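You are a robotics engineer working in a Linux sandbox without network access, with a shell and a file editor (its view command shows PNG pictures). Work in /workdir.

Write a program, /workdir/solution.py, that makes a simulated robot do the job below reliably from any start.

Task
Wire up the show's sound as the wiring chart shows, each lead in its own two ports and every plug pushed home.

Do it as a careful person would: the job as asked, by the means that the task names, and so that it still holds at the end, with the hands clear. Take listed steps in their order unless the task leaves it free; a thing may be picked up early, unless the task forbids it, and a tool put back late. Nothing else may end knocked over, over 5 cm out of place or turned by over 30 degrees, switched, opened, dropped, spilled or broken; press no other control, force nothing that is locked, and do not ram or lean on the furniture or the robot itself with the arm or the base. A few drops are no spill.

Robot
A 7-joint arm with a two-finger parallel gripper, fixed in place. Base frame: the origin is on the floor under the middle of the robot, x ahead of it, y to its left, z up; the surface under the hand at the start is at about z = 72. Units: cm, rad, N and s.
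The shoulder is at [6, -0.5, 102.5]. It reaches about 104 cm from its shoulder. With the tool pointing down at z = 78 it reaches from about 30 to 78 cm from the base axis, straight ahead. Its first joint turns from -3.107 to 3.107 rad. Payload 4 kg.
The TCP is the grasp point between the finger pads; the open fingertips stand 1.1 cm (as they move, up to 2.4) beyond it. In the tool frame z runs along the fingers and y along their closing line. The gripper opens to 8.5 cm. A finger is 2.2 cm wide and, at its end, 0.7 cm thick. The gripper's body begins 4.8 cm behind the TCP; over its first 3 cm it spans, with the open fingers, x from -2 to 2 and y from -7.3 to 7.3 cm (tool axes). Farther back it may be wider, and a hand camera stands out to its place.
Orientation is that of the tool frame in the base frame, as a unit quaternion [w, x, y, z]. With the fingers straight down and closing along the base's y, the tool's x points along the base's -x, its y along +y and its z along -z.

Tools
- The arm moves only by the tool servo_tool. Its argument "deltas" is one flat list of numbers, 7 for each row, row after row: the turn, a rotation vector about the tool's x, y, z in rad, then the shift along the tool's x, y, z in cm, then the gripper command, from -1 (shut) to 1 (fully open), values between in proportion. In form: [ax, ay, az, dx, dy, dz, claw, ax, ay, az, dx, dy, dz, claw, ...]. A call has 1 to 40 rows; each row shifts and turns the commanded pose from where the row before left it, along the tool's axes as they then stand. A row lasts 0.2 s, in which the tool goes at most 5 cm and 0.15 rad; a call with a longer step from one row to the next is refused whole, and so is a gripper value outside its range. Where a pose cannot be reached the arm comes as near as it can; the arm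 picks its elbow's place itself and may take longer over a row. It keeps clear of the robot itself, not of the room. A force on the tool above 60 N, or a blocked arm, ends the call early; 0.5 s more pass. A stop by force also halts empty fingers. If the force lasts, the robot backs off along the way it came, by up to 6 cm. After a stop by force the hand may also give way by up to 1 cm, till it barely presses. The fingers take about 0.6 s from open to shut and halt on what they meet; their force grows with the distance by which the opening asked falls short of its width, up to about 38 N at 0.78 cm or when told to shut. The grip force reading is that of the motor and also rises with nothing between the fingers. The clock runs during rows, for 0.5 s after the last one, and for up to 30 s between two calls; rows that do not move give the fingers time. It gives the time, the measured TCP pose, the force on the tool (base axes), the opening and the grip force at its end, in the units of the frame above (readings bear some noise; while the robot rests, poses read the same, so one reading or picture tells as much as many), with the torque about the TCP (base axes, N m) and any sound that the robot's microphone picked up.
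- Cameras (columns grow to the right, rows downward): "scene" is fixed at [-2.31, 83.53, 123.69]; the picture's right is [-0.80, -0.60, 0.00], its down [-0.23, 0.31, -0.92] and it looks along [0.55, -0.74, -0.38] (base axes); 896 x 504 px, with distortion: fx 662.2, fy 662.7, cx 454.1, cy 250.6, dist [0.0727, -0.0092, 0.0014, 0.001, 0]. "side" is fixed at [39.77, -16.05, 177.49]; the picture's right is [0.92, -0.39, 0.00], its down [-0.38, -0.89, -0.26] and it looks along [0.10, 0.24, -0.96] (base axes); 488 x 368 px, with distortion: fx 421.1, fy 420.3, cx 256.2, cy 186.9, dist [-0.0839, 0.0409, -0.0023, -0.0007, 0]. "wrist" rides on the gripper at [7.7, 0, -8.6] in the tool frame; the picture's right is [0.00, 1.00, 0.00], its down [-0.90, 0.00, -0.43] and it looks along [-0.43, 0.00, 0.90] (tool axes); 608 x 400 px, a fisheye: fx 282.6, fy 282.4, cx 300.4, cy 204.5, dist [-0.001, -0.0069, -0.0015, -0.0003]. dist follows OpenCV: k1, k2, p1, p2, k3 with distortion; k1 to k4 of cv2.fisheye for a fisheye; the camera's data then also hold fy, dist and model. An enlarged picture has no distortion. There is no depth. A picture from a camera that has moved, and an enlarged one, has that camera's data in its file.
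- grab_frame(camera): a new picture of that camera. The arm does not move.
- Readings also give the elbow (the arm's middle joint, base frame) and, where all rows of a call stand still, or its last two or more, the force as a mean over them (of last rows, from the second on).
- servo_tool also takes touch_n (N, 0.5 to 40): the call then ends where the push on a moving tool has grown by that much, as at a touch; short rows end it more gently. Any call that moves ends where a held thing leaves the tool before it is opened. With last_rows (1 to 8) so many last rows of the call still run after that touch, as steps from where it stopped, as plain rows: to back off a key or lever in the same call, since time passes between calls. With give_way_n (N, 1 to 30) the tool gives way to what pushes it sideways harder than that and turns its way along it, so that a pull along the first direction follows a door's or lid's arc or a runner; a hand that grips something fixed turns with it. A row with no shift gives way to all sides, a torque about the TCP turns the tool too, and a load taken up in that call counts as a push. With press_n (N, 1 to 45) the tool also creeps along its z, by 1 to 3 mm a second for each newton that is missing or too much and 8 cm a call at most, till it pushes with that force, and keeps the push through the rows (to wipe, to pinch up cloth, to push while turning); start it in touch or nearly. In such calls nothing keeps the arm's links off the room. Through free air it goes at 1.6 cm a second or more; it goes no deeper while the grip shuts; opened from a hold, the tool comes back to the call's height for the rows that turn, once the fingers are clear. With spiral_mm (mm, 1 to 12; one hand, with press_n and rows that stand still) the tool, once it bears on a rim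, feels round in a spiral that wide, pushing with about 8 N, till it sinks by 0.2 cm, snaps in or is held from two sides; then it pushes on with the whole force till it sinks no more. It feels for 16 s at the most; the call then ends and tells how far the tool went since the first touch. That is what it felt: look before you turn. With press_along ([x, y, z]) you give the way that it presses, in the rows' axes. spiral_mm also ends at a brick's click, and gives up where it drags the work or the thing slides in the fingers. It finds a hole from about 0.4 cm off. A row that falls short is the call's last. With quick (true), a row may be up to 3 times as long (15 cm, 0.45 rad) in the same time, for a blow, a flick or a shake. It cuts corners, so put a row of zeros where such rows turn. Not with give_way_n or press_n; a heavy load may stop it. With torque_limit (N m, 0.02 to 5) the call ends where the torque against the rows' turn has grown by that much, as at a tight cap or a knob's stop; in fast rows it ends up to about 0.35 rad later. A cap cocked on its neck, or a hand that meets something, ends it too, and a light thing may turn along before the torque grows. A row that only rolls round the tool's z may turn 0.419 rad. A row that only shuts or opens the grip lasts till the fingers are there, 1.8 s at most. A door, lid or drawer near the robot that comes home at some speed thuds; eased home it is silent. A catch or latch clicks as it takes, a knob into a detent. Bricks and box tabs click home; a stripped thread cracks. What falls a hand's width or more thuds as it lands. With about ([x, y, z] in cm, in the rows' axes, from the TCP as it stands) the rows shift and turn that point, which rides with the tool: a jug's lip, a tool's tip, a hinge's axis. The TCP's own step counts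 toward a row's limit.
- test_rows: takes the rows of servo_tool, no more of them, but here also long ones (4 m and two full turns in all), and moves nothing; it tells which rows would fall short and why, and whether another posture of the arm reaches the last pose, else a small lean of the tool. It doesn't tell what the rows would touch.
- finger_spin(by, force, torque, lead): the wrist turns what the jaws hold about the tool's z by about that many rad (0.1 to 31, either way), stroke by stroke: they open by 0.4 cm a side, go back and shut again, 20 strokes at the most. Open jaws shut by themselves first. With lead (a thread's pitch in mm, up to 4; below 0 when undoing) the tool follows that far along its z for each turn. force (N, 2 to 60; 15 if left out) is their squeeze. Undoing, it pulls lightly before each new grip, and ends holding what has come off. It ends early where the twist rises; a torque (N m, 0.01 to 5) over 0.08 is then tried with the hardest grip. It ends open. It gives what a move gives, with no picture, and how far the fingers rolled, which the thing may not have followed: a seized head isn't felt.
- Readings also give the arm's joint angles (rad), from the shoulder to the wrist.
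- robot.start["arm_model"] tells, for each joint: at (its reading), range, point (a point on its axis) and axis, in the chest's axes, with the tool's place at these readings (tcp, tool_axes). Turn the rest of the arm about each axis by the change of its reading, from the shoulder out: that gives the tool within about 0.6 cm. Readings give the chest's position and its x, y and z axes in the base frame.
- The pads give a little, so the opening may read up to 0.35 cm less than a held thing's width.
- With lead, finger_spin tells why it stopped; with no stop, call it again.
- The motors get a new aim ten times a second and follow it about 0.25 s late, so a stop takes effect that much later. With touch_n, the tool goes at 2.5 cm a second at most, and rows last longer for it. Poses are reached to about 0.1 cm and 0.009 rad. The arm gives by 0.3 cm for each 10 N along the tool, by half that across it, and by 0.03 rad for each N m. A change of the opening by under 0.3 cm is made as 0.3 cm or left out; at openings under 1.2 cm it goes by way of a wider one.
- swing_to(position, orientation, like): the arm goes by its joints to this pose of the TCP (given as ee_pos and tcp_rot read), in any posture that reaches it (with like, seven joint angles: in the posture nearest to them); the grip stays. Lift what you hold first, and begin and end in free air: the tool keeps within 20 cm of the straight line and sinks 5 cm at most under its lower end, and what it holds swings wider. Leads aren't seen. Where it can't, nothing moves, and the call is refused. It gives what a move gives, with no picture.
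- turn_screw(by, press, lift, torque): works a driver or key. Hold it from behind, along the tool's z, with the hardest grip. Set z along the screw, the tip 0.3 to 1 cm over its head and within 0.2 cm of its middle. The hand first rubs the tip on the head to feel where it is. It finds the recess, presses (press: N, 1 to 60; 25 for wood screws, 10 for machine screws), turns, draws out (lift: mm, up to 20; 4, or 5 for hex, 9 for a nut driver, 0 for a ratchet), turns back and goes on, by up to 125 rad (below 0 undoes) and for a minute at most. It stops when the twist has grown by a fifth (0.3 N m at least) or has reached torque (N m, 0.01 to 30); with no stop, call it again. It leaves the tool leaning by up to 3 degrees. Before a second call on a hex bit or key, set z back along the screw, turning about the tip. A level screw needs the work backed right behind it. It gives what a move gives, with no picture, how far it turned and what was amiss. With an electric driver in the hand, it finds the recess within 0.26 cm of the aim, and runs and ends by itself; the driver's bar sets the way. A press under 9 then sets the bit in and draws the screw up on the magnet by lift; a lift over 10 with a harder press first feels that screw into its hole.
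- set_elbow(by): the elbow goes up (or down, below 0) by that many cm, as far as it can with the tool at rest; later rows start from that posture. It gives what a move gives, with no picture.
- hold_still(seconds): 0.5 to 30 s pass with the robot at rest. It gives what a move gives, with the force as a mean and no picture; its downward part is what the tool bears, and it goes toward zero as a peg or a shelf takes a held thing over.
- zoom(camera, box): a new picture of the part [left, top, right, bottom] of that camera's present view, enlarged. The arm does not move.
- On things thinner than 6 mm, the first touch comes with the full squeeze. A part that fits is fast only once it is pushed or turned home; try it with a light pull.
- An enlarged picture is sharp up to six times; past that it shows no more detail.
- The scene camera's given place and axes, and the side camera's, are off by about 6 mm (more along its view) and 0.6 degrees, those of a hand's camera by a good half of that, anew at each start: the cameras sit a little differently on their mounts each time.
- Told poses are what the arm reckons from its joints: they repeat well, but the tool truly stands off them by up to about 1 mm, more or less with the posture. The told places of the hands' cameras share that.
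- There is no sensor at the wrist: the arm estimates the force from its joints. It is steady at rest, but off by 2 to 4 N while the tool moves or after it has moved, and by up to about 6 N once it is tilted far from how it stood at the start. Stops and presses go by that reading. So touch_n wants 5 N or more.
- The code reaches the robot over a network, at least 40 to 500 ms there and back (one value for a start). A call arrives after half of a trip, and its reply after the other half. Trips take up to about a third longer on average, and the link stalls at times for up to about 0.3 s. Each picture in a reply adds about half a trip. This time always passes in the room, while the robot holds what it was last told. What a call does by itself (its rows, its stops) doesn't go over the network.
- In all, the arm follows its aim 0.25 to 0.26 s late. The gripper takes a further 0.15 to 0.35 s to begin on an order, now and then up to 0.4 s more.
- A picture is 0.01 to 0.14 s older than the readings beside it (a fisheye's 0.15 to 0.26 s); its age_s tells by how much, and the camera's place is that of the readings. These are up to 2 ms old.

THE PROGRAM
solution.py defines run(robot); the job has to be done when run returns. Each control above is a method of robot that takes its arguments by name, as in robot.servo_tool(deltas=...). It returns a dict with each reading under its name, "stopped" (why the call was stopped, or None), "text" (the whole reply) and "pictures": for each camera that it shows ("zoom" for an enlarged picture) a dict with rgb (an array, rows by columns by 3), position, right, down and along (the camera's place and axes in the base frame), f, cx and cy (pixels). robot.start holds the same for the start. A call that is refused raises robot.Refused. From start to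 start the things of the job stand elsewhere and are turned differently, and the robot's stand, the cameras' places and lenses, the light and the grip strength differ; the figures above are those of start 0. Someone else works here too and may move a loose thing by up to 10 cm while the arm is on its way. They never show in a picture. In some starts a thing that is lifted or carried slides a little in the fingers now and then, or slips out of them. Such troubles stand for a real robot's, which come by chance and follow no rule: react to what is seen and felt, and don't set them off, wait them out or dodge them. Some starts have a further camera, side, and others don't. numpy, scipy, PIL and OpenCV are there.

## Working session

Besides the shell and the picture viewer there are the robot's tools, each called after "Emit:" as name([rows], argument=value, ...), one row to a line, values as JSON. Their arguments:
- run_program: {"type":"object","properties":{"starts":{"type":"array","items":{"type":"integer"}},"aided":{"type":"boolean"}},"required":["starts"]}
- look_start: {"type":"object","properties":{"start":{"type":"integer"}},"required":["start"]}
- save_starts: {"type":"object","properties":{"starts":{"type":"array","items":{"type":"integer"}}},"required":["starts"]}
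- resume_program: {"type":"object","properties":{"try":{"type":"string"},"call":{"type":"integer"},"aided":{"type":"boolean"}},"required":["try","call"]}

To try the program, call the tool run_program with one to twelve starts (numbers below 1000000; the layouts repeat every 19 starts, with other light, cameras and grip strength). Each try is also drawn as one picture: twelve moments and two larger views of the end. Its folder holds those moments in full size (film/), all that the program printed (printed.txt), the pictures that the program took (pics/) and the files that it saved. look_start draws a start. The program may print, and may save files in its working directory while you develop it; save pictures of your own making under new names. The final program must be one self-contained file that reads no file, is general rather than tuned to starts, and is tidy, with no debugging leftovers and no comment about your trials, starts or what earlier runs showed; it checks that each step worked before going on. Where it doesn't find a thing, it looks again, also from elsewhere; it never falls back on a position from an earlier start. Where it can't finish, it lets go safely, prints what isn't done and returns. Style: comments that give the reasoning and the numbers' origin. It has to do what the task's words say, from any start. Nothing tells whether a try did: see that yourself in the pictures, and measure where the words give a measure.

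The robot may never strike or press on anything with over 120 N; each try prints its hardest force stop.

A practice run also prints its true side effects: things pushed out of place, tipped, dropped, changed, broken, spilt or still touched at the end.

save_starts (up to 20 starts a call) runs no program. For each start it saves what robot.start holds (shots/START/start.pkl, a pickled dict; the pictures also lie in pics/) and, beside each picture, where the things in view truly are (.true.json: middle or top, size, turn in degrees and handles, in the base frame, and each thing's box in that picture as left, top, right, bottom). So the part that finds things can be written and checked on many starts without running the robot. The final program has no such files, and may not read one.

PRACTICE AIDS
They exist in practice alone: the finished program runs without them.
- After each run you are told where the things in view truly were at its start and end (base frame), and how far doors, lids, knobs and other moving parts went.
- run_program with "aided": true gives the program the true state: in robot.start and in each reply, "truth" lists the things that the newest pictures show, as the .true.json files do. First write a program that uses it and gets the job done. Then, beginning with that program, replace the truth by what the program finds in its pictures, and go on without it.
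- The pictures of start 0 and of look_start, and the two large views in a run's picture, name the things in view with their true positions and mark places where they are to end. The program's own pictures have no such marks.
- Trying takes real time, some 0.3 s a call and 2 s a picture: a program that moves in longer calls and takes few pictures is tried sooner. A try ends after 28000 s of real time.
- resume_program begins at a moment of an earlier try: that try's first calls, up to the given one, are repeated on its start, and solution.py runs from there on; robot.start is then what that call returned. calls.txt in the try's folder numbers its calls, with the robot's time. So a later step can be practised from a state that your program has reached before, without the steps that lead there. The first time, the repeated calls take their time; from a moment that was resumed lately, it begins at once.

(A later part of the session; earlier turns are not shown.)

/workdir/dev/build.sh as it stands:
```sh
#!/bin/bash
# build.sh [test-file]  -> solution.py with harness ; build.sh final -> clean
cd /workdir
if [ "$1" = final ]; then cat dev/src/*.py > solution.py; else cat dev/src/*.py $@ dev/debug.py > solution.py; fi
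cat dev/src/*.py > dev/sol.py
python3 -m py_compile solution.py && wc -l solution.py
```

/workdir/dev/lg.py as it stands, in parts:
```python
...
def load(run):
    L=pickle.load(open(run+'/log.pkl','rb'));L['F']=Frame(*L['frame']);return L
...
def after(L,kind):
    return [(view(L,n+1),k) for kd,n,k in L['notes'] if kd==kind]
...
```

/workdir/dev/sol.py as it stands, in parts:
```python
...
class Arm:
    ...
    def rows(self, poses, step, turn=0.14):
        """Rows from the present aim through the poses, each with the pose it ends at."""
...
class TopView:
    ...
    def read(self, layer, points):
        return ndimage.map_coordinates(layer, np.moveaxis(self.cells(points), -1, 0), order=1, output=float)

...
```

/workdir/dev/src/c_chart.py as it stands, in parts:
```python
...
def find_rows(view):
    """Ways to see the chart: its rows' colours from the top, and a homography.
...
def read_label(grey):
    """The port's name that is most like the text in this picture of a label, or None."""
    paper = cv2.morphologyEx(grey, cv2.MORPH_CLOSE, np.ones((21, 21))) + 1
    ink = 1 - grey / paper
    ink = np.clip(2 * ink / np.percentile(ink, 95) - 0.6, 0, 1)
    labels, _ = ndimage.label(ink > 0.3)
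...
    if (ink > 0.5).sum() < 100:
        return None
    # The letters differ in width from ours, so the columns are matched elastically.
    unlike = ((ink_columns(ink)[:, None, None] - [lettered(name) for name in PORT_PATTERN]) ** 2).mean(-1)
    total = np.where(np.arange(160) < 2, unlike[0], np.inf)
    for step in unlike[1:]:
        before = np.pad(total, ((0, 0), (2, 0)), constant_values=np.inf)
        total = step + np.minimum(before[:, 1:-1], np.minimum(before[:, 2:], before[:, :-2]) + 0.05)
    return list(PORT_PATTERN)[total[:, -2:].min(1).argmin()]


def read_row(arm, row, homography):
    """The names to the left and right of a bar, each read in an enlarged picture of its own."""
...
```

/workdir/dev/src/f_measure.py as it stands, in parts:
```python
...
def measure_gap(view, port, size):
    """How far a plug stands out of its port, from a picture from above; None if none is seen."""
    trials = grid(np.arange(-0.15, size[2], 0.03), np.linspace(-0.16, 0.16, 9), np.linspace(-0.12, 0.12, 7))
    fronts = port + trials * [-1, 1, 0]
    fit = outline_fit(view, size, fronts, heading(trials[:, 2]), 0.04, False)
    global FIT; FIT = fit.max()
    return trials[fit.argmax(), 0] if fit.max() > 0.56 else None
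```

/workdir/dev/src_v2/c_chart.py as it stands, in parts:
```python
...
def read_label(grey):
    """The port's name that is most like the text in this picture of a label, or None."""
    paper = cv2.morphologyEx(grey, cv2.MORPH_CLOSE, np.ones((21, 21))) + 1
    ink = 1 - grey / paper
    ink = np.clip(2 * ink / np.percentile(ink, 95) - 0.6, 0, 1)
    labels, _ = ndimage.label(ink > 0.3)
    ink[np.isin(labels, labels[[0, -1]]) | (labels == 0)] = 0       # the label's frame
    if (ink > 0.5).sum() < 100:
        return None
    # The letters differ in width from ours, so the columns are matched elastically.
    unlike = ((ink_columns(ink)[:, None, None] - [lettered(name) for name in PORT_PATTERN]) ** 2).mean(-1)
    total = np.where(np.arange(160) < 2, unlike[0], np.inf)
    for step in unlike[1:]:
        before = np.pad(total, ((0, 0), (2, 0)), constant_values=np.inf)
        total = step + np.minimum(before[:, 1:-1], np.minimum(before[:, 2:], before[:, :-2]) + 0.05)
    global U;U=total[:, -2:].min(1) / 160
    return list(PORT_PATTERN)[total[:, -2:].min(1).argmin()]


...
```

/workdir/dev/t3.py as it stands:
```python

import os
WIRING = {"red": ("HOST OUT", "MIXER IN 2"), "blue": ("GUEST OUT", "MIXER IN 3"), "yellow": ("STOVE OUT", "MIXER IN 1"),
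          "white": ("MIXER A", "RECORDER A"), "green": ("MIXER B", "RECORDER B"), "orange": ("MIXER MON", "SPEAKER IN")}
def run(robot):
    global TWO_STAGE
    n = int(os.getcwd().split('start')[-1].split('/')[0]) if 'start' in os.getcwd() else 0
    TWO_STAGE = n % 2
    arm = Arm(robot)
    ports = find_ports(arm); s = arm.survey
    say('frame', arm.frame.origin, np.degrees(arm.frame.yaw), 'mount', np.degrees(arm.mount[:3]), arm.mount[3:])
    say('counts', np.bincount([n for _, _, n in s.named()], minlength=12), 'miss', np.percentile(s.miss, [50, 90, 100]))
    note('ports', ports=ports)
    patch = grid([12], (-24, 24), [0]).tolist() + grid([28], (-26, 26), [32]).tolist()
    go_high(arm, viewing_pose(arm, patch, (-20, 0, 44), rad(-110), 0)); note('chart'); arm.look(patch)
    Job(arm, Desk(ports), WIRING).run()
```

View /workdir/dev/m1.png

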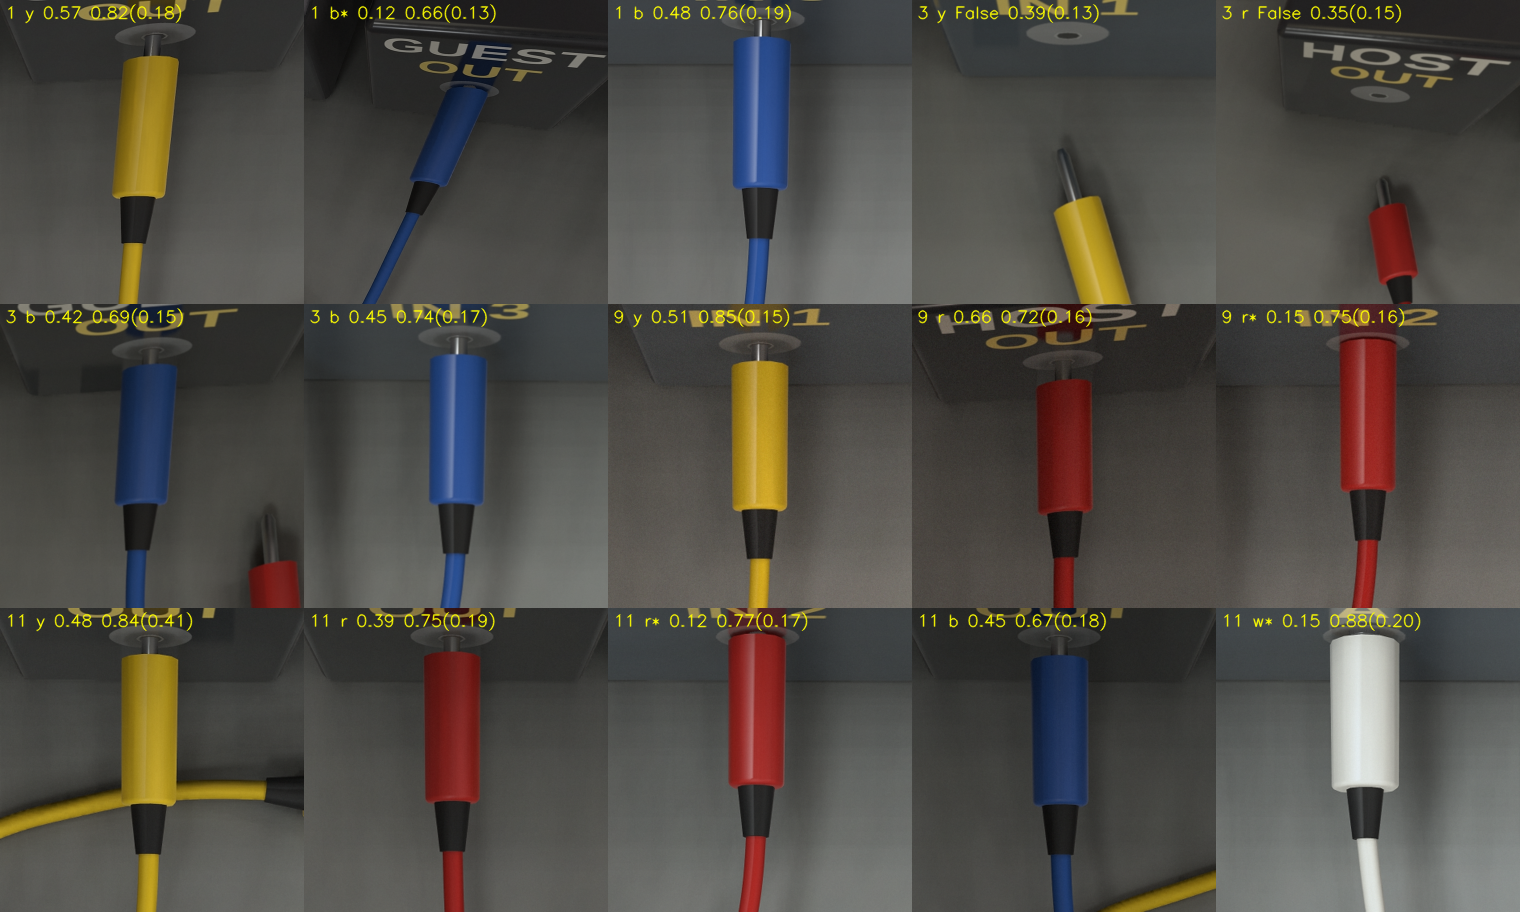

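```bash
cd /workdir; ls dev/src; python3 - <<'E'
import re
p='dev/src/f_measure.py';s=open(p).read()
s=s.replace("if fit.max() > 0.45 else None","if fit.max() > 0.56 else None")
open(p,'w').write(s)

p='dev/src/c_chart.py';s=open(p).read()
s=s.replace("    global U;U=total[:, -2:].min(1) / 160\n","")
s=s.replace("""    ink[np.isin(labels, labels[[0, -1]]) | (labels == 0)] = 0       # the label's frame
""","""    # The label's frame is cut by the picture's edge or is a flat line; letters are tall.
    letters = [i for i, (rows, _) in enumerate(ndimage.find_objects(labels), 1)
               if rows.start > 0 and rows.stop < len(ink) and rows.stop - rows.start > 0.25 * len(ink)]
    ink[~np.isin(labels, letters)] = 0
""")
open(p,'w').write(s)
E
cat dev/ch1.py; dev/build.sh dev/t3.py; python3 dev/ch1.py | tail -8
```

```text
a_core.py
b_survey.py
c_chart.py
d_leads.py
e_plan.py
f_measure.py
g_work.py
from off1 import *
class A:
    def look(s,p):return s.v
rl=sol.read_label;M=[]
def spy(g):
    r=rl(g);u=np.sort(sol.U);M.append((u[0],u[1]-u[0]));return r
sol.read_label=spy
for s in (0,1,2,3,9,11):
    L=load('runs/014_start%d'%s)
    a=A();a.v,k=after(L,'chart')[0]
    for c,h in find_rows(a.v):
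        M.clear();print(s,[read_row(a,r,h) for r in range(6)]);print((1000*np.array(M).T).astype(int))
1507 solution.pyTraceback (most recent call last):
  File "/workdir/dev/ch1.py", line 12, in <module>
    M.clear();print(s,[read_row(a,r,h) for r in range(6)]);print((1000*np.array(M).T).astype(int))
                       ~~~~~~~~^^^^^^^
  File "/workdir/dev/sol.py", line 701, in read_row
    names.append(read_label(view.sample(points)[0].mean(2)))
                 ~~~~~~~~~~^^^^^^^^^^^^^^^^^^^^^^^^^^^^^^^^
  File "/workdir/dev/ch1.py", line 6, in spy
    r=rl(g);u=np.sort(sol.U);M.append((u[0],u[1]-u[0]));return r
                      ^^^^^
AttributeError: module 'sol' has no attribute 'U'
```

```bash
cd /workdir; cat > dev/ch1.py <<'E'
from off1 import *
class A:
    def look(s,p):return s.v
W={"red": ("HOST OUT", "MIXER IN 2"), "blue": ("GUEST OUT", "MIXER IN 3"), "yellow": ("STOVE OUT", "MIXER IN 1"),
          "white": ("MIXER A", "RECORDER A"), "green": ("MIXER B", "RECORDER B"), "orange": ("MIXER MON", "SPEAKER IN")}
for s in (0,1,2,3,9,11):
    L=load('runs/014_start%d'%s)
    a=A();a.v,k=after(L,'chart')[0]
    for c,h in find_rows(a.v):
        w={x:read_row(a,r,h) for r,x in enumerate(c)};print(s,{x:w[x] for x in w if w[x]!=W[x]})
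E
python3 dev/ch1.py
```

```text
0 {}
1 {}
2 {}
3 {'green': ('MIXER B', 'RECORDER A')}
9 {}
11 {}
```

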